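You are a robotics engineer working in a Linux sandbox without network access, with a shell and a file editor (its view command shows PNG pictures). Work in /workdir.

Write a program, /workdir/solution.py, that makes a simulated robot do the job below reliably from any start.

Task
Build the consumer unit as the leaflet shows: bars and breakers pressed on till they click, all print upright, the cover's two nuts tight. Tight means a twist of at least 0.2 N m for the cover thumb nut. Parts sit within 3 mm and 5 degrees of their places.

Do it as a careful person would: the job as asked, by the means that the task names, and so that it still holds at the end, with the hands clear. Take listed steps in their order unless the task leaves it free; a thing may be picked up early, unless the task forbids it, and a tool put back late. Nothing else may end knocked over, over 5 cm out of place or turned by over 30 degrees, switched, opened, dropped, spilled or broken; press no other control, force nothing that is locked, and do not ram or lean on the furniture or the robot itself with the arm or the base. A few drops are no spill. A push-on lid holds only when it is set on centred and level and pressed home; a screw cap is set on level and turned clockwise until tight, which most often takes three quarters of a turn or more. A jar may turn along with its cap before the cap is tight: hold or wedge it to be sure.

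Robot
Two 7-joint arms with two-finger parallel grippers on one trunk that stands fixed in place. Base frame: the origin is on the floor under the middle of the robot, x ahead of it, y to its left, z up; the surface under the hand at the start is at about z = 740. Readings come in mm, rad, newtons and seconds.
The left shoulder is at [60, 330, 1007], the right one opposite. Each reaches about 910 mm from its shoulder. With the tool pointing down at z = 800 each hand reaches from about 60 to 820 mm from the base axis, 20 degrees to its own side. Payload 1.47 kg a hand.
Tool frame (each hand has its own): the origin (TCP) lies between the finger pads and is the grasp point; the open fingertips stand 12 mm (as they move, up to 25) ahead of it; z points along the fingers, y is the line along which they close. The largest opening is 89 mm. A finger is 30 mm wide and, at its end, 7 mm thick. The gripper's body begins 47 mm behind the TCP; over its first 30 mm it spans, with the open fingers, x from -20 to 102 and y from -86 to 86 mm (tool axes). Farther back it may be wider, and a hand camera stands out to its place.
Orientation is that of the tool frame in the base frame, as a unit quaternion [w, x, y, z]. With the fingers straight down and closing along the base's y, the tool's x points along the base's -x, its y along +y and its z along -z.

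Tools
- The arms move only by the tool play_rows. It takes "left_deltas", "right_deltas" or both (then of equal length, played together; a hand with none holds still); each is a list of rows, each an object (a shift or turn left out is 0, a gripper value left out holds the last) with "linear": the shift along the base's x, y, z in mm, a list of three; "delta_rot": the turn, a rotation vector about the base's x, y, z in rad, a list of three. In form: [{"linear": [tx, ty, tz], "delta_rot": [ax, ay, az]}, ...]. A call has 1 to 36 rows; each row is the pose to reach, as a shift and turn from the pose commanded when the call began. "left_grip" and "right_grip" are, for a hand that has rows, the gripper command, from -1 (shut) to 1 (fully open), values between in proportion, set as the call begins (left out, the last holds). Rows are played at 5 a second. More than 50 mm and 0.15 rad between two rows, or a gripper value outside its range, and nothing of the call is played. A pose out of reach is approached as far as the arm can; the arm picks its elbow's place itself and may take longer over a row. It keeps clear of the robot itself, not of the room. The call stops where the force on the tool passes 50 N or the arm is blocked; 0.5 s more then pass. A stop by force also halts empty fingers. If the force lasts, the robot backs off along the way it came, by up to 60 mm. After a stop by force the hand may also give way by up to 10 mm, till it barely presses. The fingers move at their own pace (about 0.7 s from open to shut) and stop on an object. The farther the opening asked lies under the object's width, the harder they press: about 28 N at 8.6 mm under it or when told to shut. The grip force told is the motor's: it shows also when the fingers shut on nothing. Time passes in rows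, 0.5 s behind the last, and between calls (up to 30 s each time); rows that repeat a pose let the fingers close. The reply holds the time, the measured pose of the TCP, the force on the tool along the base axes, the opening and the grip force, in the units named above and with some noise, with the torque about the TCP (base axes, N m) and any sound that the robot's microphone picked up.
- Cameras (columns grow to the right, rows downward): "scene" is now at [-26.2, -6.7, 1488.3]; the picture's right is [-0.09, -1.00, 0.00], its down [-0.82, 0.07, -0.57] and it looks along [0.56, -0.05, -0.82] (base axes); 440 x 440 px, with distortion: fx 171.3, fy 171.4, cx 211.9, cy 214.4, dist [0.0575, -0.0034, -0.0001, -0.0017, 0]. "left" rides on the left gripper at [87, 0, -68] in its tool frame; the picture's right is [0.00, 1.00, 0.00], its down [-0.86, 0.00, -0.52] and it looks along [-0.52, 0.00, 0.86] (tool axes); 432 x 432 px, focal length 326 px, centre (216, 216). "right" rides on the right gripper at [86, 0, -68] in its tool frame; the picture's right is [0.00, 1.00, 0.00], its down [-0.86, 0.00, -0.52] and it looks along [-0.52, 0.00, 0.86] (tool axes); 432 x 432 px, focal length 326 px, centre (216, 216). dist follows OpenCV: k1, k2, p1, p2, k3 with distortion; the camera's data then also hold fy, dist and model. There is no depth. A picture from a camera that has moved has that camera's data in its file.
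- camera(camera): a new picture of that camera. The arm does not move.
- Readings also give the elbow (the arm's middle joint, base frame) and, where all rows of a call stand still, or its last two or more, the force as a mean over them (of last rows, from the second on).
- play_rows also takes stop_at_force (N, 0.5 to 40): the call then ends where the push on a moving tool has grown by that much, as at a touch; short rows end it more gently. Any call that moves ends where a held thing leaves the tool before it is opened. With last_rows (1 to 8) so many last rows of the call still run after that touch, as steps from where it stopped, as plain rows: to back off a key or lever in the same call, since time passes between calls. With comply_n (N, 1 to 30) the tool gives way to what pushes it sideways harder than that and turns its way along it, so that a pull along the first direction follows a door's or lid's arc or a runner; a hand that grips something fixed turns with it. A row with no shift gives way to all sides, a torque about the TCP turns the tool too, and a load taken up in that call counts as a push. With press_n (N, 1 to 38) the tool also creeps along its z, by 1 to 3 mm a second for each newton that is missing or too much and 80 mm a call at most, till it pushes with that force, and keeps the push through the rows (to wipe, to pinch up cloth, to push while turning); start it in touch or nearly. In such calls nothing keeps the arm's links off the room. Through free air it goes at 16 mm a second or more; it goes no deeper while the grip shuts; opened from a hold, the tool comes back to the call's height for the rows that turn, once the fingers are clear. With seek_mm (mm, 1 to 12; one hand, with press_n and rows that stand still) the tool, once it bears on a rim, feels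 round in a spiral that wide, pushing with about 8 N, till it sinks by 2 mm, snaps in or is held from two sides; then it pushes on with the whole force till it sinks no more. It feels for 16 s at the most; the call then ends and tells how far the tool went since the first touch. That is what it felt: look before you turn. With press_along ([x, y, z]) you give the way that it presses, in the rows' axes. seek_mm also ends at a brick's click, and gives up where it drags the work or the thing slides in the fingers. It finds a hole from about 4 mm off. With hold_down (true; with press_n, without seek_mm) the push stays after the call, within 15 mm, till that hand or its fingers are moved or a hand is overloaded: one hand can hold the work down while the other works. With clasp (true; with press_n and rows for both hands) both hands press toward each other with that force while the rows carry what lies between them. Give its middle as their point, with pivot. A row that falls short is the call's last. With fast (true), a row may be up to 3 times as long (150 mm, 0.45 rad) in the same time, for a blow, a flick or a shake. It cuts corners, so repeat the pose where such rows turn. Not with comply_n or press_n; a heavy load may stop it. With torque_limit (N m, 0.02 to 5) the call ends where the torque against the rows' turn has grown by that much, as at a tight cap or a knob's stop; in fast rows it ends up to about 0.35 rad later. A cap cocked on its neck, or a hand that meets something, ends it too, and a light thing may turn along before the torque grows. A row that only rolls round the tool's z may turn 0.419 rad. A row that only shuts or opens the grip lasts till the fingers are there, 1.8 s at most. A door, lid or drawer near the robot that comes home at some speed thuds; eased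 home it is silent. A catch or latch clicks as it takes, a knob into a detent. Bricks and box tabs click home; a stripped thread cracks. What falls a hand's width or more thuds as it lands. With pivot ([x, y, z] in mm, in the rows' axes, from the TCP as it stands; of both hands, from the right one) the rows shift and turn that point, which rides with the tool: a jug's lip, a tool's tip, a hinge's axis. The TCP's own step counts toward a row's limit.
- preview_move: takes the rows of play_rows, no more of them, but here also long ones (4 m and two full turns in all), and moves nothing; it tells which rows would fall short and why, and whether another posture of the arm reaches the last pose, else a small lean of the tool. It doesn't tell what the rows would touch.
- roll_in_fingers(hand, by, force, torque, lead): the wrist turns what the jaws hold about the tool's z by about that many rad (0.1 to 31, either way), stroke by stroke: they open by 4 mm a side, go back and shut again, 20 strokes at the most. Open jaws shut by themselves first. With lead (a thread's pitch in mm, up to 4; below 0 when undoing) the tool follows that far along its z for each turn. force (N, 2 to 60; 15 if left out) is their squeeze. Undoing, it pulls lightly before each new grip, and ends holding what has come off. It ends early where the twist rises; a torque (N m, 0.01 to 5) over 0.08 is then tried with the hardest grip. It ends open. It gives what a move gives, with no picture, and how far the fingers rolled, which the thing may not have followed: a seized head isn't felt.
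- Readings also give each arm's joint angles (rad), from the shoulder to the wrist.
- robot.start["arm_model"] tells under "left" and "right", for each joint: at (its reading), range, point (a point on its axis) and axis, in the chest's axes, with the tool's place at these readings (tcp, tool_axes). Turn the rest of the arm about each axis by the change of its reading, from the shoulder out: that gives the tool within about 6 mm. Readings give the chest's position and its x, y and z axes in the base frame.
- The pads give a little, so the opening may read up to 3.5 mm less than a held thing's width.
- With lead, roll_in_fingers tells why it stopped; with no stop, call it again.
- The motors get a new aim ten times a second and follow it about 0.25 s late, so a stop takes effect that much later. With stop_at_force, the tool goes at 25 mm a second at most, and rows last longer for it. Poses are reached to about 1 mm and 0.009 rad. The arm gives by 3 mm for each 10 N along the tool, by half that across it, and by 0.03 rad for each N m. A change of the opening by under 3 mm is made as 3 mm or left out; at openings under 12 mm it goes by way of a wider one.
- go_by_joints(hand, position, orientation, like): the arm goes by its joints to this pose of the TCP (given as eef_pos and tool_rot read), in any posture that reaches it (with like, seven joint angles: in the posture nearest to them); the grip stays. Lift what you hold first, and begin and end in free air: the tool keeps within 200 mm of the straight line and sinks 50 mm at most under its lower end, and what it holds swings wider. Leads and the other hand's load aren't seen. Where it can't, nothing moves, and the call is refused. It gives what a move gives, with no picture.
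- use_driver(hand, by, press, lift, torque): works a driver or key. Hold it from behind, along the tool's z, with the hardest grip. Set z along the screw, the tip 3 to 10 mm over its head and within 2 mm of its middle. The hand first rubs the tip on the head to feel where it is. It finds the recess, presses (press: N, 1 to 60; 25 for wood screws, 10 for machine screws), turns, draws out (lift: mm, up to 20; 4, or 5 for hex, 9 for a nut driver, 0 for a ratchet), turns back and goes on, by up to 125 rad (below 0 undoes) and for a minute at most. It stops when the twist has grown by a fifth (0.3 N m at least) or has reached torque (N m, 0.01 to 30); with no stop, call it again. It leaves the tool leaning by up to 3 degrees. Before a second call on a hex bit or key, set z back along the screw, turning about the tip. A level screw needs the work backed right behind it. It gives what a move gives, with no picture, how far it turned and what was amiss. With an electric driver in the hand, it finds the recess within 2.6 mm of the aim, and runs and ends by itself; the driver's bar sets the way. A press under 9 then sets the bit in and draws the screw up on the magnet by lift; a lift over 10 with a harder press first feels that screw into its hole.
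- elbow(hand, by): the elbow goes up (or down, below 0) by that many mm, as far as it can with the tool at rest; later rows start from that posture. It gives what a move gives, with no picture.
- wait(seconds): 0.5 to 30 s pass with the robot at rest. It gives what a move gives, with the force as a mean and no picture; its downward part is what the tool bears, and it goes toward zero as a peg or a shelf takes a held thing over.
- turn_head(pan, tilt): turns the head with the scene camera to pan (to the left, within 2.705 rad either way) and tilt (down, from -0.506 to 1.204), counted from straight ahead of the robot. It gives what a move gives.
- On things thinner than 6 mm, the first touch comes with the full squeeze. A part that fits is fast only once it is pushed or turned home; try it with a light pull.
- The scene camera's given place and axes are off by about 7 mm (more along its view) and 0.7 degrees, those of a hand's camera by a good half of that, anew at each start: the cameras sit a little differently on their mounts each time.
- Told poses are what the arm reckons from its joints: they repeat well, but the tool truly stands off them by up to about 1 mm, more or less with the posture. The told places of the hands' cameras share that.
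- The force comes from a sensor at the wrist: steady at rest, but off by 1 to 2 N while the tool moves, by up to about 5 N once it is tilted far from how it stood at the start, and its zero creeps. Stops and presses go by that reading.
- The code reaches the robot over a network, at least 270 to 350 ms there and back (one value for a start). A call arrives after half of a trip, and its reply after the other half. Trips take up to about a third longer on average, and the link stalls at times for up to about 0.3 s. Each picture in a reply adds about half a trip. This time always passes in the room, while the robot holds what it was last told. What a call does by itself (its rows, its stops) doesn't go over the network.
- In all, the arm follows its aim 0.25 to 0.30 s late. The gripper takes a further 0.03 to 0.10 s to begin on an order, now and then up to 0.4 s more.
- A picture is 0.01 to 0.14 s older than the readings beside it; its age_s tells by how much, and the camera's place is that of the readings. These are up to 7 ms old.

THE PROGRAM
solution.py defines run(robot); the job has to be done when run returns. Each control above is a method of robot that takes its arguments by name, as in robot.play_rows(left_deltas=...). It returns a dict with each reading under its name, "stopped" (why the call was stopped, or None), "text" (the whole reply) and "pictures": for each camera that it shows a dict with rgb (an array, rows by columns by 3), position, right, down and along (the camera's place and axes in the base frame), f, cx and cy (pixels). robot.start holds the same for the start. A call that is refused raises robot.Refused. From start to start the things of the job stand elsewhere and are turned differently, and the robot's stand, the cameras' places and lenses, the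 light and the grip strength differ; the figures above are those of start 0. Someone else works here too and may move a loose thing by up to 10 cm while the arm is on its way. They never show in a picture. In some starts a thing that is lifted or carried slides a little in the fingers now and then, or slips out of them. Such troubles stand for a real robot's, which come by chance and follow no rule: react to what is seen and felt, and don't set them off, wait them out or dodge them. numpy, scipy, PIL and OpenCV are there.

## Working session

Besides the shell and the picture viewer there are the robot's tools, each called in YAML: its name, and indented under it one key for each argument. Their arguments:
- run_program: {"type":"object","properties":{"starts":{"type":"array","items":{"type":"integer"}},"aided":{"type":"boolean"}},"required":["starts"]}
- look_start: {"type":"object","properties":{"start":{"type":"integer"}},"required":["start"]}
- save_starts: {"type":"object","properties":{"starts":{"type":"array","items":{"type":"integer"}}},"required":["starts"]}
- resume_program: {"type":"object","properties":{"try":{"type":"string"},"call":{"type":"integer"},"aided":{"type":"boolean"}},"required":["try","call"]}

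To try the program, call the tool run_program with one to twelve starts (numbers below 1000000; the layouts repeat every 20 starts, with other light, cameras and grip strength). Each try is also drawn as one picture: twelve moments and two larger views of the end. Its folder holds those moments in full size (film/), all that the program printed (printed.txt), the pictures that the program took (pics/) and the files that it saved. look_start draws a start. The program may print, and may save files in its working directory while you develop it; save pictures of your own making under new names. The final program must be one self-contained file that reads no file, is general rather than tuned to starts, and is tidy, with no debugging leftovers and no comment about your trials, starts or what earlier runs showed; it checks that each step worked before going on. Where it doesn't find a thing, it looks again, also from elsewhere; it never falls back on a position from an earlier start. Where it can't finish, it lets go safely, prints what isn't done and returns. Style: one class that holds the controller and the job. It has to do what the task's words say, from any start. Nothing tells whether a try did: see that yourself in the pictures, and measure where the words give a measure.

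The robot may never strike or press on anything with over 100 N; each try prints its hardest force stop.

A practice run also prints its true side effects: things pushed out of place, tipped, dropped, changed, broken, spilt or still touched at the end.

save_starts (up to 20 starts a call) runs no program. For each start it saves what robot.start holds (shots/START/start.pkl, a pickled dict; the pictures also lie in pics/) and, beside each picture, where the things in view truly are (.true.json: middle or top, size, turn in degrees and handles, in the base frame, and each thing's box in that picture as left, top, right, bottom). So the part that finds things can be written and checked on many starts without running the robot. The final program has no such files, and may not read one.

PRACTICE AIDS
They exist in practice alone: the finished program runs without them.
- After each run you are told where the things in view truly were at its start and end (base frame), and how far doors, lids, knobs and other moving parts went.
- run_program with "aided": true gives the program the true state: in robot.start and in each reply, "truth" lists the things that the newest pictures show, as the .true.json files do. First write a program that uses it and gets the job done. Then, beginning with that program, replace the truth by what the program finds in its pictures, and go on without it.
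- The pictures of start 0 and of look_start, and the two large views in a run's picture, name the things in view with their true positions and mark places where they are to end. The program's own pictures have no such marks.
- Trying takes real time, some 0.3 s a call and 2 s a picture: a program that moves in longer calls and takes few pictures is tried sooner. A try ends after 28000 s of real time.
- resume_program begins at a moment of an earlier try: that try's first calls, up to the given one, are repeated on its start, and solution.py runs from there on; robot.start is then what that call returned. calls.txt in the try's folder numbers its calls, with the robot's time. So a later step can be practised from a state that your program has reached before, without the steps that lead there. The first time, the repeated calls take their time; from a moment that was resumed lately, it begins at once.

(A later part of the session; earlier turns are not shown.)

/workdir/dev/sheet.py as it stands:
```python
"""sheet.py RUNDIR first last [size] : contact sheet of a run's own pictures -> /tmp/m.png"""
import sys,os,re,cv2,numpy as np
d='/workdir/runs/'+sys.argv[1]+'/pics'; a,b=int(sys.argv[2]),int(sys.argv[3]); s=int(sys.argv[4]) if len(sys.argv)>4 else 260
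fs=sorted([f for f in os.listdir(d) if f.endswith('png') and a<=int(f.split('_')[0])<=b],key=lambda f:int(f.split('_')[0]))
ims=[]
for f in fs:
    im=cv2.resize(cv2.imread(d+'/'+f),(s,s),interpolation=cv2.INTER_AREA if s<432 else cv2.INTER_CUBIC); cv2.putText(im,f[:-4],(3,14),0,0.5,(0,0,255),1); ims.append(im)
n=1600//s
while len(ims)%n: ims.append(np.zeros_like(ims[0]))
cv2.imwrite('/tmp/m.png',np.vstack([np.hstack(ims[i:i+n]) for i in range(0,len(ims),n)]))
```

```bash
cd /workdir; sed -n 180,505p solution.py
```

```text
    into = inverse(boxes).astype("f4")
    bound = np.maximum(1 - skin / np.linalg.norm(boxes[:, :3, :3], axis=1), 0.01)[..., None].astype("f4")
    start = into[:, :3, :3] @ points.T.astype("f4") + into[:, :3, 3:]
    way = place(into, eye).astype("f4")[..., None] - start
    way[way == 0] = 1e-9
    a, b = (-bound - start) / way, (bound - start) / way
    enter, leave = np.minimum(a, b).max(1), np.maximum(a, b).min(1)
    return ((leave > np.maximum(enter, 0)) & (enter < 1)).any(0)


# ---------------------------------------------------------------- models

# The ranges of hue (degrees), saturation and brightness in which each material shows.
COLOURS = {
    "white": ((-180, 180), (0, 0.15), (0.35, 9)), "black": ((10, 60), (0, 0.36), (0, 0.38)),
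    "hole": ((-180, 180), (0, 1), (0, 0.37)), "wood": ((32, 42), (0.22, 0.4), (0.45, 1.1)),
    "red": ((-6, 12), (0.42, 1), (0.25, 9)), "orange": ((19, 27), (0.48, 1), (0.25, 9)),
    "yellow": ((42, 51), (0.45, 1), (0.35, 9)), "brass": ((33, 44), (0.56, 1), (0.18, 0.86)),
    "green": ((85, 145), (0.25, 1), (0.15, 9)), "blue": ((215, 240), (0.25, 1), (0.2, 9)),
    "purple": ((262, 300), (0.2, 1), (0.2, 9)), "glint": ((44, 70), (0.14, 0.6), (0.94, 9)),
}
UPRIGHT = [np.eye(3)]
ON_A_SIDE = list(turn(Y, [np.pi / 2, -np.pi / 2]))
ON_AN_END = list(turn(X, [np.pi / 2, -np.pi / 2]))
SQUARELY = UPRIGHT + ON_A_SIDE + ON_AN_END + [turn(X, np.pi)]
ANYHOW = (ON_A_SIDE + list(turn(X, np.arange(16) * np.pi / 8))
          + [turn(Y, np.arccos(1 - k / 25)) @ turn(Z, 2.4 * k) for k in np.arange(0.5, 50)])
ASKEW = UPRIGHT + [turn(turn(Z, k * np.pi / 4) @ X, tilt) for k in range(8) for tilt in (0.2, 0.42)]
FULL_OPENING = 88.9


def ring(centre, axis, radius, count=16):
    """Points on a circle and its direction at each."""
    spokes = rotate(turn(axis, np.arange(count) * 2 * np.pi / count), np.roll(axis, 1))
    return centre + radius * spokes, np.cross(axis, spokes)


def line(a, b, count):
    """Points on a straight edge and its direction at each."""
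    points = np.linspace(a, b, count)
    return points, np.tile(unit(points[-1] - points[0]), (count, 1))


def make_shape(parts, rests, step, marks=(), box_edges=True, **traits):
    """Samples the visible edges and faces of a union of (material, box) parts.

    A later part covers an earlier one, and parts 1 mm thin are only paint. `marks` are
    further edges and `rests` the rotations in which the thing can lie on the table.
    Its traits are: `pinches`, the (box, axis) pairs that it may be gripped across;
    `slides`, sideways offsets of the fingers there; `yaws`, the range in which it may be
    turned on the table; `twins`, in how many turns it fits its place; `echoes`, the changes
    of pose after which it looks much the same; `entry`, the height above its place from
    which it passes close by other things; and `whole`, whether its edges count as missing
    when they are out of view.
    """
    boxes = np.array([b for _, b in parts])
    materials = np.array(["air"] + [m for m, _ in parts])
    into = inverse(boxes)[:, None]

    def material_at(points):
        inside = (abs(place(into, points)) <= 1).all(-1)
        return materials[(inside * np.arange(1, len(boxes) + 1)[:, None]).max(0)]

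    def spread(half):
        count = max(1, round(2 * length(half) / step))
        return ((np.arange(count) + 0.5) / count * 2 - 1)[:, None] * half

    def inset(half):
        span = max(length(half) - 1.8, 0)
        return np.linspace(-span, span, 2 + int(span / step))[:, None] * unit(half)

    edges, faces = list(marks), []
    for material, b in parts:
        centre = b[:3, 3]
        for k in range(3):
            u, v, w = np.roll(b[:3, :3].T, k, axis=0)
            for su, sv in itertools.product((-1, 1), repeat=2):
                points = centre + su * u + sv * v + spread(w)
                around = np.array([material_at(points + 0.3 * (i * unit(u) + j * unit(v)))
                                   for i, j in ((1, 1), (1, -1), (-1, -1), (-1, 1))])
                air = (around == "air").sum(0)
                mixed = ((around != "air") & (around != material)).any(0)
                points = points[(air == 3) | (mixed & (air > 0))]
                if box_edges:
                    edges.append((points, np.tile(unit(w), (len(points), 1))))
            for side in (w, -w):
                points = centre + side + (inset(u)[:, None] + inset(v)).reshape(-1, 3)
                points = points[(material_at(points + 0.3 * unit(side)) == "air")
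                                & (material_at(points - 0.3 * unit(side)) == material)]
                if min(length(u), length(v)) > 2.2 and (material in COLOURS or material == "paint"):
                    faces.append((points, np.tile(unit(side), (len(points), 1)),
                                  np.full(len(points), material, "U8")))
    edge_points, edge_ways = map(np.concatenate, zip(*edges))
    distinct = np.sort(np.unique(np.round(edge_points, 1), axis=0, return_index=True)[1])
    face_points, face_normals, face_materials = map(np.concatenate, zip(*faces))
    volumes = abs(np.linalg.det(boxes))
    solid = np.array([np.linalg.norm(b[:3, :3], axis=0).min() > 0.51 for b in boxes])
    return SimpleNamespace(
        **{"slides": [0], "yaws": (-np.pi, np.pi), "twins": 1, "echoes": (), "whole": False, **traits},
        parts=parts, boxes=boxes[solid], rests=rests, box_edges=box_edges, grasps=None,
        centre=volumes @ boxes[:, :3, 3] / volumes.sum(), radius=length(edge_points[:, :2]).max(),
        edges=edge_points[distinct], edge_ways=edge_ways[distinct],
        faces=face_points, normals=face_normals, materials=face_materials)


def module_shape(width):
    """A breaker or switch: x across the rail's slot, the toggle toward -y, z up."""
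    w = width / 2
    body, nose = box(-w, w, -40, 40, 5, 44), box(-w, w, -22.5, 22.5, 44, 62)
    parts = [("white", body), ("white", nose),
             ("white", box(-w, w, -40, -18.5, 0, 5)), ("white", box(-w, w, 18.5, 40, 0, 5)),
             ("paint", box(2.5 - w, w - 2.5, -21, -10, 62, 70)),
             ("paint", box(0.8 - w, w - 0.8, 4, 21.7, 61, 62))]
    return make_shape(parts, UPRIGHT + ON_A_SIDE + ON_AN_END, 3.0, entry=25, pinches=[
        (nose, 1), (body, 1), (body, 0),
        (box(-w, w, -40, -23, 0, 44), 2), (box(-w, w, 23, 40, 0, 44), 2)])


def terminal_shape():
    body = box(-40, 40, -7, 7, 0, 16)
    parts = [("paint", body), ("metal", box(-34, 34, -4, 4, 16, 25))]
    screws = [ring(np.array([x, 0, 27]), Z, 2.85, 10) for x in np.arange(-27.5, 28, 11)]
    return make_shape(parts, UPRIGHT + ON_AN_END[:1], 3.0, screws, twins=2, entry=12, echoes=shift([11 * X, -11 * X]),
                      pinches=[(body, 1), (body, 0), (box(-34, 34, -4, 4, 0, 27), 2)])


def busbar_shape():
    body = box(-80, 80, -6, 6, 0, 20)
    teeth = [("copper", box(x - 4.5, x + 4.5, -3, 3, 20, 27)) for x in range(-72, 73, 18)]
    return make_shape([("paint", body)] + teeth, UPRIGHT + ON_AN_END[:1], 3.0, twins=2, entry=12,
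                      echoes=shift([9 * X, -9 * X]), pinches=[(body, 1), (box(-76, 76, -5, 5, 0, 27), 2)])


def nut_shape():
    """A knurled drum with a short cone underneath."""
    parts = [("brass", box(-12.2, 12.2, -4.6, 4.6, 4, 16)), ("brass", box(-4.6, 4.6, -12.2, 12.2, 4, 16)),
             ("brass", box(-9.2, 9.2, -9.2, 9.2, 4, 16)), ("brass", box(-7.8, 7.8, -7.8, 7.8, 0, 4))]
    parts += [("hole", box(-2.3, 2.3, -2.3, 2.3, z, z + 1)) for z in (0, 15)]
    rings = [ring(15.8 * Z, Z, 12.4, 28), ring(0 * Z, Z, 11, 28), ring(16 * Z, Z, 3, 10), ring(0 * Z, Z, 3, 10)]
    sides = [line((x, 0, 6), (x, 0, 14), 5) for x in (-12.8, 12.8)]
    across = box(-NUT_WIDTH / 2, NUT_WIDTH / 2, -1.5, 1.5, 5.5, NUT_HEIGHT)
    return make_shape(parts, UPRIGHT, 3.0, rings + sides, box_edges=False, yaws=(0, 0), twins=8, entry=11,
                      echoes=[UPSIDE_DOWN], slides=[-10, 0, 10],
                      pinches=[(spin(Z, k * np.pi / 8) @ across, 0) for k in range(8)])


def cover_shape():
    ribs = [box(-80, 80, y - 6, y + 6, 3, 21) for y in (42, -58)]
    parts = [("white", box(-118, 118, 15.5, 100, 0, 3)), ("white", box(-118, 118, -100, -31.5, 0, 3)),
             ("white", box(-118, -82, -31.5, 15.5, 0, 3)), ("white", box(82, 118, -31.5, 15.5, 0, 3)),
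             ("yellow", box(-75, 75, -89, -77, 2, 3))] + [("grey", rib) for rib in ribs]
    rings = [ring(np.array([x, 0, 3]), Z, 4, 10) for x in (-STUD_X, STUD_X)]
    return make_shape(parts, UPRIGHT, 5.0, rings, entry=28, pinches=[(ribs[0], 1)])


def base_shape(added=()):
    """The base and the parts added to it: x runs toward the main switch, y toward the terminal bars."""
    parts = [("white", box(-115, 115, -97, 97, 0, 3)), ("metal", box(-81.8, 81.8, -25.5, 9.5, 11.2, 12.3))]
    rings = []
    for s in (-1, 1):
        parts += [("white", box(-118, 118, s * 97, s * 100, 0, RIM)),
                  ("white", box(s * 115, s * 118, -97, 97, 0, RIM)),
                  ("black", box(s * 81.8, s * 86.4, -27.5, 11.5, 3, 29.5)),
                  ("black", box(s * 80.8, s * 83.3, -64.7, -48.8, 3, 11.7)),
                  ("black", box(s * 67, s * 80.8, -64.7, -62.2, 3, 11.7))]
        for x in (-52, 52):
            parts.append(("black", box(x + s * 40.8, x + s * 43.3, 47.8, 68.2, 3, 11.7)))
            parts += [("black", box(x + s * 27, x + s * 40.8, y, y + 2.5, 3, 11.7)) for y in (47.8, 65.7)]
        rings += [ring(np.array([x, s * y, 28]), Y, 12) for x in (-70, 0, 70) for y in (97, 100.4)]
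    for name, kind in KINDS.items():
        if name in BARS:
            x, y, half = kind.seat[0], kind.seat[1], (80, 6) if name == "busbar" else (40, 7)
            parts.append((kind.paint, box(x - half[0], x + half[0], y - half[1], y + half[1], 2.3, 3.3)))
        elif name in MODULES:
            x, half = kind.seat[0], 17 if kind.shape == "double" else 8
            parts.append((kind.paint, box(x - half, x + half, -6.7, 3.9, 12, 13)))
    shape = make_shape(parts + list(added), UPRIGHT, 6.0, rings)
    posts = [box(x - r, x + r, -r, r, 3, top) for x in (-STUD_X, STUD_X) for r, top in ((5.3, RIM), (3, STUD_TOP))]
    shape.boxes = np.concatenate([shape.boxes, posts])
    return shape


def leaflet_shape():
    """A board that faces the robot and leans back over its foot, with bare table before it.

    Its front edge alone looks like the table's edge before the wall.
    """
    parts = [("wood", box(-260, 260, -125, -100, -0.9, 0)), ("foot", box(-210, 210, -94, 96.5, 0, 2)),
             ("white", beam((0, -95, 1), (0, 93, 264), 210, 1))]
    parts += [("wood", box(s * 215, s * 260, -100, 0, -0.9, 0)) for s in (-1, 1)]
    marks = [line((-208, -96.5, 1), (208, -96.5, 1), 50)]
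    for x in (-210.3, 210.3):
        marks += [line((x, -90, 2), (x, 94, 2), 20), line((x, -93, 6), (x, 90, 262), 30)]
    return make_shape(parts, UPRIGHT, 12.0, marks, box_edges=False, yaws=(-2.6, -0.5), whole=True)


def finger_tip(opening):
    """How far the fingertips stand ahead of the TCP."""
    return np.sqrt(55 ** 2 - (opening / 2 - 9) ** 2) - 29.2


def finger_outline(opening):
    """The edges that the fully open fingers show their camera, in the tool's frame."""
    w, lines = opening / 2, []
    for s in (-1, 1):
        lines += [line((16, s * (w + 3), 9.5), (16, s * (w + 6), 9.5), 6),
                  line((16, s * (w + 6.7), 7.5), (16, s * (w + 6.7), -2.5), 10),
                  line((-10, s * w, 10.85), (10, s * w, 10.85), 12),
                  line((-14.6, s * w, 6), (-14.6, s * w, -14), 14)]
    return tuple(map(np.concatenate, zip(*lines)))


def gripper_boxes(opening):
    """The gripper in its tool frame: two pads first, then the rest from front to back."""
    w, tip = opening / 2, finger_tip(opening)
    elbow_y, elbow_z = 52 + 0.7 * w, -44 - 0.013 * w * w
    sides = [[box(-15, 15, s * w, s * (w + 7), tip - 42, tip),
              box(-8, 8, s * (w + 7), s * (w + 14.5), tip - 42, tip - 9),
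              box(-14, 14, s * (w + 1), s * (w + 20), -50, tip - 40),
              beam((0, s * (w + 14), tip - 46), (0, s * elbow_y, elbow_z), 11, 7, overhang=3)] for s in (-1, 1)]
    return np.array([b for pair in zip(*sides) for b in pair] + [
        box(-25, 33, -55, 55, -100, -47), box(-9, 9, -elbow_y - 4, elbow_y + 4, -90, elbow_z),
        box(74, 110, -15, 15, -101, -66), box(33, 80, -7, 7, -128, -90), box(-58, -25, -22, 22, -123, -81),
        box(-39, 39, -53, 53, -150, -100), box(-43, 43, -43, 43, -200, -150)])


def make_grasps(shape):
    """Tool poses in a shape's frame at which the pads bear well on one of its pinches.

    Grasps of one group differ only a little in where they take hold.
    """
    def grid(u, v, inset, spacing, most):
        rows = []
        for half in (u, v):
            span = max(length(half) - inset, 0)
            count = min(2 * round(span / spacing) + 1, most)
            rows.append(np.linspace(-span, span, count)[:, None] * unit(half) * (count > 1))
        return (rows[0][:, None] + rows[1]).reshape(-1, 3)

    found, turns = [], np.arange(24) * np.pi / 12
    for b, k in shape.pinches:
        closing, u, v = np.roll(b[:3, :3].T, -k, axis=0)
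        width, area = 2 * length(closing), 4 * length(u) * length(v)
        tips, spots = b[:3, 3] + grid(u, v, 1.5, 3.7, 15), b[:3, 3] + grid(u, v, 0.8, 1.6, 61)
        boxes = gripper_boxes(width + 0.6)
        for y, angle, slide in itertools.product((unit(closing), -unit(closing)), turns, shape.slides):
            z = turn(y, angle) @ unit(u)
            axes = np.stack([np.cross(y, z), y, z], 1)
            tools = frame(axes, tips + slide * axes[:, 0] - finger_tip(width) * z)
            local = (spots - tips[:, None]) @ axes
            on_pad = (abs(local[..., 0] - slide) < 15) & (local[..., 2] < 0) & (local[..., 2] > -36)
            bearing = np.minimum(on_pad.mean(1) * area / min(area, 260), 1)
            keep = bearing > 0.4
            keep[keep] = ((clearance(tools[keep, None] @ boxes[:2], shape.boxes, 1) > 0.1)
                          & (clearance(tools[keep, None] @ boxes[2:], shape.boxes, 3) > 2))
            contacts = on_pad[keep] @ spots / on_pad[keep].sum(1)[:, None]
            lever = length(np.cross(contacts - shape.centre, y))
            costs = 2 * (1 - bearing[keep]) ** 2 + (lever / 45) ** 2 + (abs(slide) / 20) ** 2
            groups = 1000 * len(found) + np.round(contacts / 28) @ (100, 10, 1)
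            found.append((tools[keep], np.full(keep.sum(), width), contacts, costs, groups))
    fields = ("tools", "widths", "contacts", "costs", "groups")
    return SimpleNamespace(**dict(zip(fields, map(np.concatenate, zip(*found)))))


def subset(grasps, index):
    return SimpleNamespace(**{field: values[np.atleast_1d(index)] for field, values in vars(grasps).items()})


RIM, STUD_X, STUD_TOP = 54.0, 101.0, 73.0
NOSE_TOP, THREAD_TOP, NUT_WIDTH, NUT_HEIGHT = 69.8, 63.0, 26.4, 16.0
BARS = ("busbar", "earth bar", "neutral bar")
MODULES = ("main switch", "earth leakage module", "hob breaker", "oven breaker",
           "socket breaker", "fridge breaker", "light breaker")
NUTS = ("first nut", "second nut")
PARTS = BARS + MODULES + ("cover",) + NUTS

# Every thing's shape, the colour of its painted faces and its place in the base's frame.
KINDS = {name: SimpleNamespace(shape=shape, paint=paint, seat=seat and np.array(seat, float))
         for name, shape, paint, seat in [
    ("leaflet", "leaflet", None, None),
    ("base", "base", None, None),
    ("busbar", "busbar", "orange", (0, -55.5, 3)),
    ("earth bar", "terminal", "green", (52, 58, 3)),
    ("neutral bar", "terminal", "blue", (-52, 58, 3)),
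    ("main switch", "double", "red", (63, -8, 7.8)),
    ("earth leakage module", "double", "yellow", (27, -8, 7.8)),
    ("hob breaker", "single", "black", (0, -8, 7.8)),
    ("oven breaker", "single", "purple", (-18, -8, 7.8)),
    ("socket breaker", "single", "blue", (-36, -8, 7.8)),
    ("fridge breaker", "single", "orange", (-54, -8, 7.8)),
    ("light breaker", "single", "green", (-72, -8, 7.8)),
    ("cover", "cover", None, (0, 0, RIM)),
    ("first nut", "nut", None, (STUD_X, 0, THREAD_TOP)),
    ("second nut", "nut", None, (-STUD_X, 0, THREAD_TOP)),
]}



# ---------------------------------------------------------------- the robot and the job

TABLE = 740.0
CAMERA = frame(turn(Y, -0.543) @ turn(Z, np.pi / 2), (86.3, 0, -67.4))
WORKSPACE = ((150, -780), (1150, 700))
SURVEYS = ((0, 0, 0.0), (-20, 60, 0.3), (-50, -70, 0.05), (30, 110, -0.15))   # shifts of the viewpoints, and lean
HALF_TURN = spin(Z, np.pi)
UPSIDE_DOWN = spin(X, np.pi, NUT_HEIGHT / 2 * Z)
NO_BOXES = np.zeros((0, 4, 4))
STAND_OFF = 76.0      # from this far back, the camera looks straight at what is to be gripped
CARRY_HEIGHT = 92.0   # above the table, this clears everything but the leaflet
HAND_OVER_COST = 2.5
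GIVE = 0.25           # mm that a hand gives way sideways for each newton
TIGHT = 0.26          # N m; what the nuts need, and a margin for the reading
STROKE = 1.36         # how far the fingers can turn a nut without meeting the modules

# How far a pose may be off, along and about three axes, when it is fitted to a picture.
ON_TABLE = (30, 30, 1e-3, 1e-5, 1e-5, 0.5)
NEAR_TABLE = (30, 30, 0.1, 1e-5, 1e-5, 0.5)
IN_HAND = (8, 0.03, 8, 0.001, 0.25, 0.001)
IN_SEAT = (2, 2, 5, 0.1, 0.1, 0.05)
IN_THE_AIR = (5, 5, 5, 0.1, 0.1, 0.1)
TUMBLED = (10, 10, 10, 0.3, 0.3, 0.3)
CLOSING_IN = (8, 5, 3, 2, 2)   # pixels within which edges are sought, round by round
CLEAR_FIT, GOOD_FIT, FAIR_FIT, POOR_FIT = 0.6, 0.45, 0.3, 0.2
ROUGH_FIT = 0.08   # enough while the cameras are not yet calibrated
```

```bash
cd /workdir && cat dev/seq.py; python dev/seq.py 047_start227 2>&1 | tail -30 | cut -c1-1500; ls runs/047_start227/pics/ | grep png | sort -n | tail -60 | tr '\n' ' '
```

```text
"""seq.py RUN : the calls of a run, in lines that end at each picture, with their durations"""
import sys
rows=[l.split() for l in open(f'/workdir/runs/{sys.argv[1]}/calls.txt') if l[0].isdigit()]
t=0; line=''; first=1
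for n,tt,_,name in rows:
    d=float(tt)-t; t=float(tt)
    if name=='camera':
        if line.count(' ')>int(sys.argv[2]): print(first,line)
        line=''; first=int(n)+1
    elif name!='wait' or d>1.6: line+=' %s%.1f'%({'play_rows':'','go_by_joints':'J','wait':'W'}[name],d)
print(first,line)
Traceback (most recent call last):
  File "/workdir/dev/seq.py", line 8, in <module>
    if line.count(' ')>int(sys.argv[2]): print(first,line)
                           ~~~~~~~~^^^
IndexError: list index out of range
1519_left.png 1522_left.png 1526_right.png 1529_right.png 1532_right.png 1535_right.png 1541_left.png 1547_right.png 1551_right.png 1554_right.png 1559_left.png 1564_right.png 1567_right.png 1571_right.png 1576_left.png 1579_left.png 1582_left.png 1585_left.png 1589_right.png 1592_right.png 1595_right.png 1598_right.png 1602_left.png 1605_left.png 1608_left.png 1611_left.png 1615_right.png 1618_right.png 1621_right.png 1624_right.png 1628_left.png 1631_left.png 1635_left.png 1640_right.png 1643_right.png 1647_right.png 1653_left.png 1659_right.png 1662_right.png 1665_right.png 1670_left.png 1673_left.png 1676_left.png 1679_left.png 1683_right.png 1686_right.png 1689_right.png 1692_right.png 1696_left.png 1799_left.png 1900_left.png 2002_left.png 2005_left.png 2008_left.png 2011_left.png 2015_right.png 2018_right.png 2021_right.png 2024_right.png 2030_left.png 
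```

```bash
cd /workdir && python dev/seq.py 047_start227 2 2>&1 | awk '$1>860' | cut -c1-700; ls runs/047_start227/pics/ | grep png | sort -n | awk -F_ '$1>880' | tr '\n' ' '
```

```text
929  1.4 3.7 1.3
934  4.5 1.7 J1.4
950  2.1 3.7 1.5
958  J1.9 1.7 J1.9
974  1.2 3.7 1.6
989  2.0 1.3 1.4 1.3 1.2 1.5 2.1 8.0 2.1 8.1 2.2 2.1 1.3 1.6 J2.4 1.1
1007  3.4 1.9 3.9 2.5 3.8 2.5 3.7 2.5 3.7 2.5 3.9 2.5 3.7 2.6 3.7 2.9 3.7 2.5 3.7 2.5 3.7 2.7 3.7 2.5 3.7 2.5 3.8 2.5 3.8 2.5 3.7 2.7 3.8 2.5 3.8 2.5 3.7 2.5 3.7 2.7 3.9 2.6 3.8 2.3 3.7 2.3 3.7 2.8 3.7 2.6 3.7 2.5 3.6 2.6 3.7 2.5 3.7 2.6 3.7 2.5 3.7 3.0 3.7 2.5 3.7 2.5 3.7 2.5 3.7 2.5 4.0 2.5 3.9 2.5 3.7 2.6 3.7 2.6 3.7 2.5 3.7 2.6 3.7 2.5 3.8 2.5 3.7 2.5 3.7 2.6 3.6 3.0 1.3 1.3 2.8 1.4 1.1 J2.1 J4.0
1134  1.5 2.9 1.8 3.8 2.5 3.7 2.7 3.7 3.3 3.7 2.5 3.7 3.4 3.7 2.9 3.7 3.3 3.9 2.6 3.8 2.7 3.8 2.6 3.8 2.5 3.7 2.7 3.7 2.6 3.7 2.6 3.7 2.6 3.7 2.6 3.7 2.4 3.8 2.5 3.7 2.6 3.8 2.3 3.7 2.6 3.7 2.5 3.8 2.5 3.7 2.5 3.7 2.5 3.7 2.6 3.9 2.5 3.8 2.6 3.7 2.6 3.7 2.6 3.7 2.5 3.7 2.5 3.7 2.5 3.7 2.5 3.7 2.6 3.9 2.6 3.7 2.5 4.0 2.4 3.8 2.7 3.6 2.6 3.8 2.5 3.7 2.6 3.7 2.6 3.7 2.5 3.8 2.9 1.3 1.3 2.8 1.6 J1.1 1.6
1235  3.2 1.9 3.7 2.5 3.7 2.5 3.8 2.5 3.7 2.6 3.7 2.6 3.7 2.5 3.8 2.6 3.7 2.5 3.7 2.5 3.8 2.5 3.7 2.5 3.8 2.5 3.7 2.7 3.8 2.6 3.7 2.9 4.1 2.5 3.7 2.5 3.7 2.5 3.7 2.5 3.8 2.6 3.7 2.5 3.7 2.5 3.7 2.9 3.8 2.5 3.9 2.5 3.7 2.5 3.7 2.5 3.7 2.7 3.7 2.7 3.7 2.7 3.8 2.6 3.7 2.5 3.8 2.6 3.7 2.5 3.7 2.9 3.7 2.5 4.2 2.5 3.7 2.7 3.7 2.7 3.7 2.5 3.7 2.3 4.0 2.5 3.7 2.5 3.8 2.6 3.6 3.0 1.3 1.3 2.7 1.5 J1.3 1.5
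1335  3.4 1.9 3.7 2.3 3.8 2.6 3.7 2.7 3.7 3.3 3.7 2.5 3.7 3.0 3.7 2.6 3.7 2.5 3.7 2.5 3.8 2.6 3.8 2.5 3.9 2.5 3.7 2.6 3.7 2.5 3.7 2.8 3.7 2.6 3.7 2.5 3.7 2.5 3.8 2.6 3.7 2.5 3.7 2.6 3.6 2.6 3.7 2.5 3.7 2.6 3.7 2.4 3.9 2.9 3.7 2.6 3.7 2.5 3.8 2.9 3.8 2.5 3.7 2.5 3.7 2.7 3.7 2.6 3.7 2.5 3.7 2.6 3.7 2.3 3.7 2.6 3.7 2.6 3.8 2.4 3.7 2.5 3.7 2.7 3.7 2.5 3.7 2.8 3.6 2.5 3.7 2.9 1.3 1.3 2.7 1.5 1.9 J2.7
1457  J2.0 J2.8 J2.7 2.3
1463  2.3 J3.0 J2.2 J1.9
1475  15.3 J3.6 J2.8
1480  1.4 J2.9 J2.2
1492  12.6 J3.8 J2.3
1567  J4.2 J2.4 J2.4 1.5
1573  1.4 J3.0 J2.2 J2.1
1585  3.1 J3.6 J2.6
1616  1.6 2.9 1.9 3.7 2.6 3.7 2.6 3.7 2.3 3.8 2.5 3.8 2.5 3.7 2.9 3.7 2.6 3.7 2.9 3.7 2.4 3.8 3.0 3.7 3.2 3.7 2.5 3.7 2.5 3.7 2.6 3.7 2.6 3.8 2.5 3.7 2.7 3.7 2.7 3.8 2.5 3.8 2.6 3.8 2.5 3.7 2.3 3.9 2.5 3.7 2.7 3.7 2.9 3.7 2.6 3.7 2.5 3.8 2.5 3.7 2.6 3.8 2.6 3.7 2.5 3.8 2.5 3.8 2.6 3.7 2.5 3.7 2.5 3.6 2.5 3.8 2.5 3.7 2.4 3.8 2.6 4.0 2.4 3.9 2.5 3.7 2.7 3.8 2.6 4.0 2.6 3.7 2.9 1.3 1.5 2.7 1.5 J1.3 1.5
1717  3.1 1.9 3.7 2.5 3.7 2.5 3.8 2.5 3.7 2.5 3.7 2.6 3.7 2.7 3.8 2.5 3.9 2.6 3.8 2.5 3.7 2.5 3.7 2.5 3.7 2.9 3.7 2.5 3.7 2.6 3.7 2.5 3.7 2.5 4.1 2.5 3.7 2.5 3.7 2.8 3.7 2.5 3.7 2.7 3.7 2.7 3.7 2.6 3.7 2.5 3.7 2.8 3.7 2.9 3.7 2.4 3.7 2.5 3.7 2.7 3.7 2.7 3.7 2.5 3.7 2.9 3.7 2.3 4.0 2.3 3.7 2.6 3.7 2.3 3.7 2.6 3.7 2.5 3.7 2.5 3.7 2.5 3.7 2.8 3.7 2.8 3.8 2.6 3.9 2.5 3.7 3.0 1.3 1.3 2.7 1.5 J1.2 1.5
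1817  3.3 1.9 4.1 2.6 3.7 2.6 3.7 2.5 3.7 2.5 3.7 2.6 3.7 2.6 3.6 2.5 3.7 2.5 3.7 2.6 3.7 2.6 3.8 2.6 3.7 2.6 3.6 2.7 3.7 2.5 3.7 2.6 3.7 2.6 3.7 2.3 3.7 2.5 3.8 2.5 3.8 2.6 3.7 2.6 3.9 2.5 3.7 2.5 3.7 2.5 3.8 2.5 3.7 2.6 3.7 3.0 3.8 2.5 3.7 2.5 3.7 2.5 3.9 2.5 3.7 2.5 3.7 2.5 3.7 2.5 3.7 2.6 3.7 2.6 3.7 2.5 3.7 2.7 3.7 2.6 3.7 2.6 3.7 2.5 3.7 2.7 3.7 2.5 3.9 2.5 3.7 2.9 1.4 1.5 2.7 1.5 1.7 J2.7
1939  J2.0 J2.7 J2.0 2.3
1945  J3.3 J2.2
889_right.png 893_right.png 898_right.png 901_right.png 904_right.png 907_right.png 921_right.png 996_right.png 1001_right.png 1006_right.png 1009_right.png 1013_right.png 1017_right.png 1022_right.png 1025_right.png 1031_right.png 1034_right.png 1038_right.png 1042_right.png 1047_right.png 1050_right.png 1053_right.png 1057_right.png 1076_right.png 1179_left.png 1182_left.png 1185_left.png 1188_left.png 1193_right.png 1196_right.png 1199_right.png 1202_right.png 1206_left.png 1309_left.png 1411_left.png 1513_left.png 1516_left.png 1519_left.png 1522_left.png 1526_right.png 1529_right.png 1532_right.png 1535_right.png 1541_left.png 1547_right.png 1551_right.png 1554_right.png 1559_left.png 1564_right.png 1567_right.png 1571_right.png 1576_left.png 1579_left.png 1582_left.png 1585_left.png 1589_right.png 1592_right.png 1595_right.png 1598_right.png 1602_left.png 1605_left.png 1608_left.png 1611_left.png 1615_right.png 1618_right.png 1621_right.png 1624_right.png 1628_left.png 1631_left.png 1635_left.png 1640_right.png 1643_right.png 1647_right.png 1653_left.png 1659_right.png 1662_right.png 1665_right.png 1670_left.png 1673_left.png 1676_left.png 1679_left.png 1683_right.png 1686_right.png 1689_right.png 1692_right.png 1696_left.png 1799_left.png 1900_left.png 2002_left.png 2005_left.png 2008_left.png 2011_left.png 2015_right.png 2018_right.png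 2021_right.png 2024_right.png 2030_left.png 
```

```bash
cd /workdir && python dev/sheet.py 047_start227 1034 1515 400 && cat runs/047_start227/printed.txt
```

```text
The first nut is tight at 0.40 N m.
Stopped at the second nut: it does not stand in its place. Not done: second nut.
```

View /tmp/m.png

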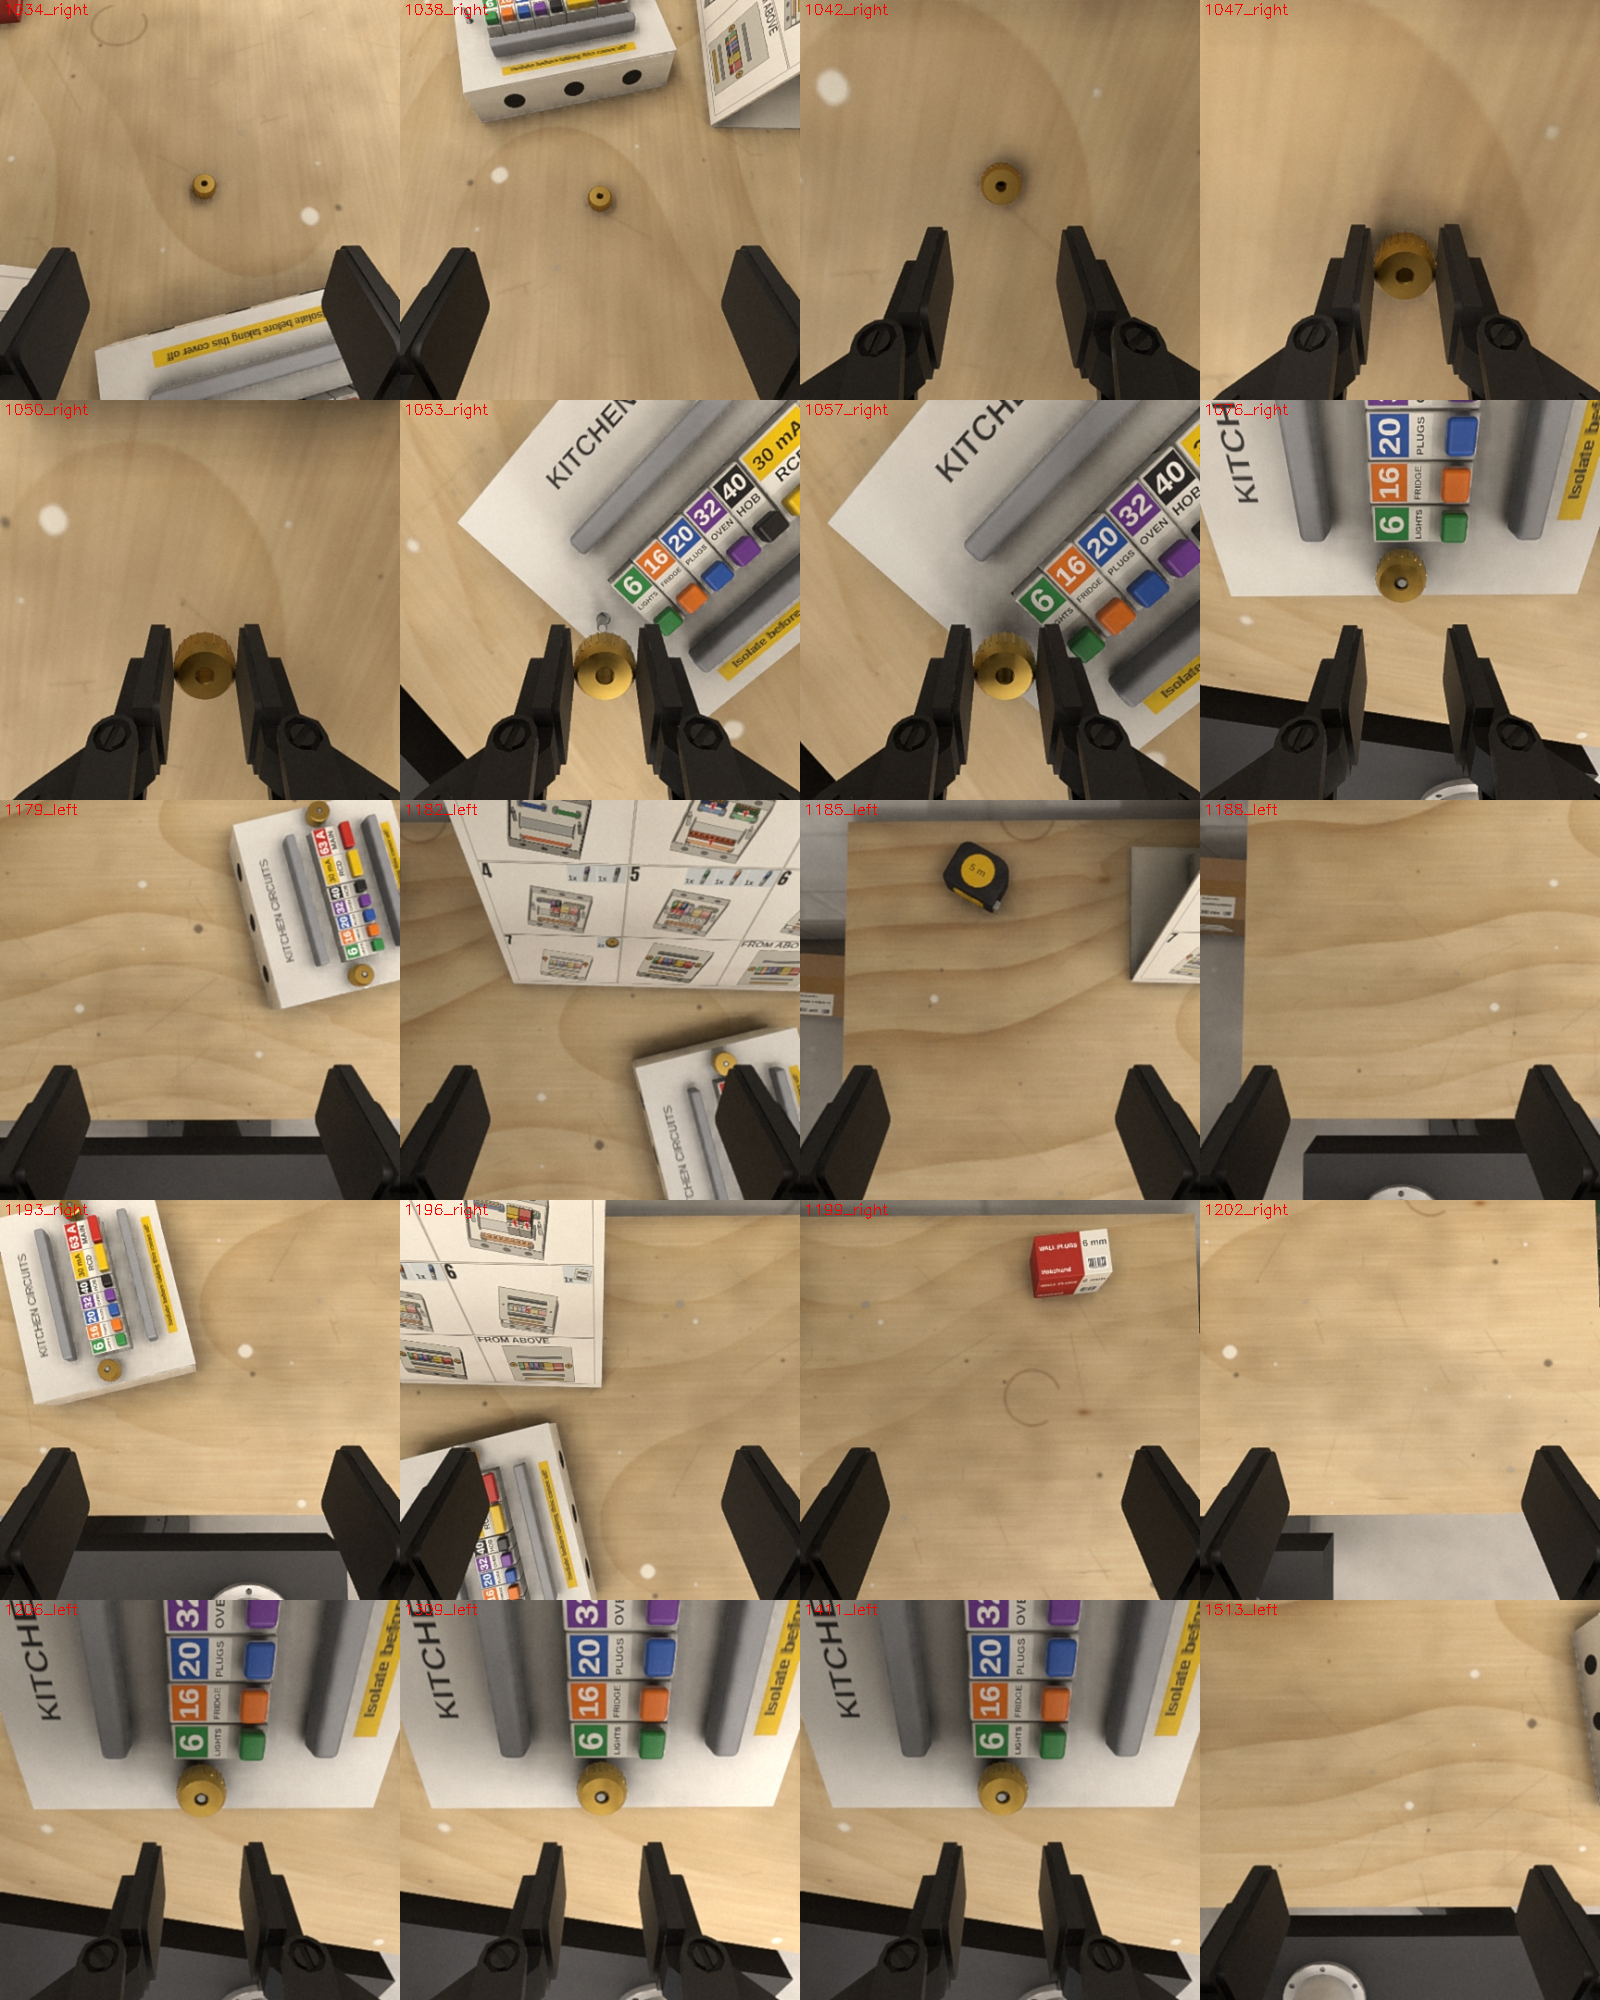

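```bash
cd /workdir && cat > /tmp/z.py <<'E'
import cv2,numpy as np,json
d='/workdir/runs/047_start227/pics/'
items=[('893_right',216,200),('898_right',216,280),('901_right',216,280),('904_right',216,280),('907_right',216,280),('921_right',216,195),
('1042_right',216,200),('1047_right',216,280),('1050_right',216,280),('1053_right',216,280),('1057_right',216,280),('1076_right',216,195),
('1206_left',216,205),('1309_left',216,205),('1411_left',216,205),('1696_left',216,205),('1799_left',216,205),('1900_left',216,205)]
ims=[]
for n,x,y in items:
    im=cv2.imread(d+n+'.png')[y-60:y+60,x-60:x+60]
    im=cv2.resize(im,(300,300),interpolation=cv2.INTER_CUBIC); cv2.putText(im,n,(3,14),0,0.5,(0,0,255),1); ims.append(im)
cv2.imwrite('/tmp/m.png',np.vstack([np.hstack(ims[i:i+6]) for i in range(0,18,6)]))
E
python /tmp/z.py; ls runs/047_start227/pics | grep -v png | head -3; cat runs/047_start227/pics/1076_right.json
```

```text
000_left.json
000_right.json
000_scene.json
{"position": [473.4, -142.3, 947.3], "right": [0.2377, -0.9714, -0.0008], "down": [-0.8342, -0.2045, 0.5121], "along": [-0.4976, -0.1211, -0.859], "f": 325.8, "cx": 216.0, "cy": 216.0, "age_s": 0.043}
```

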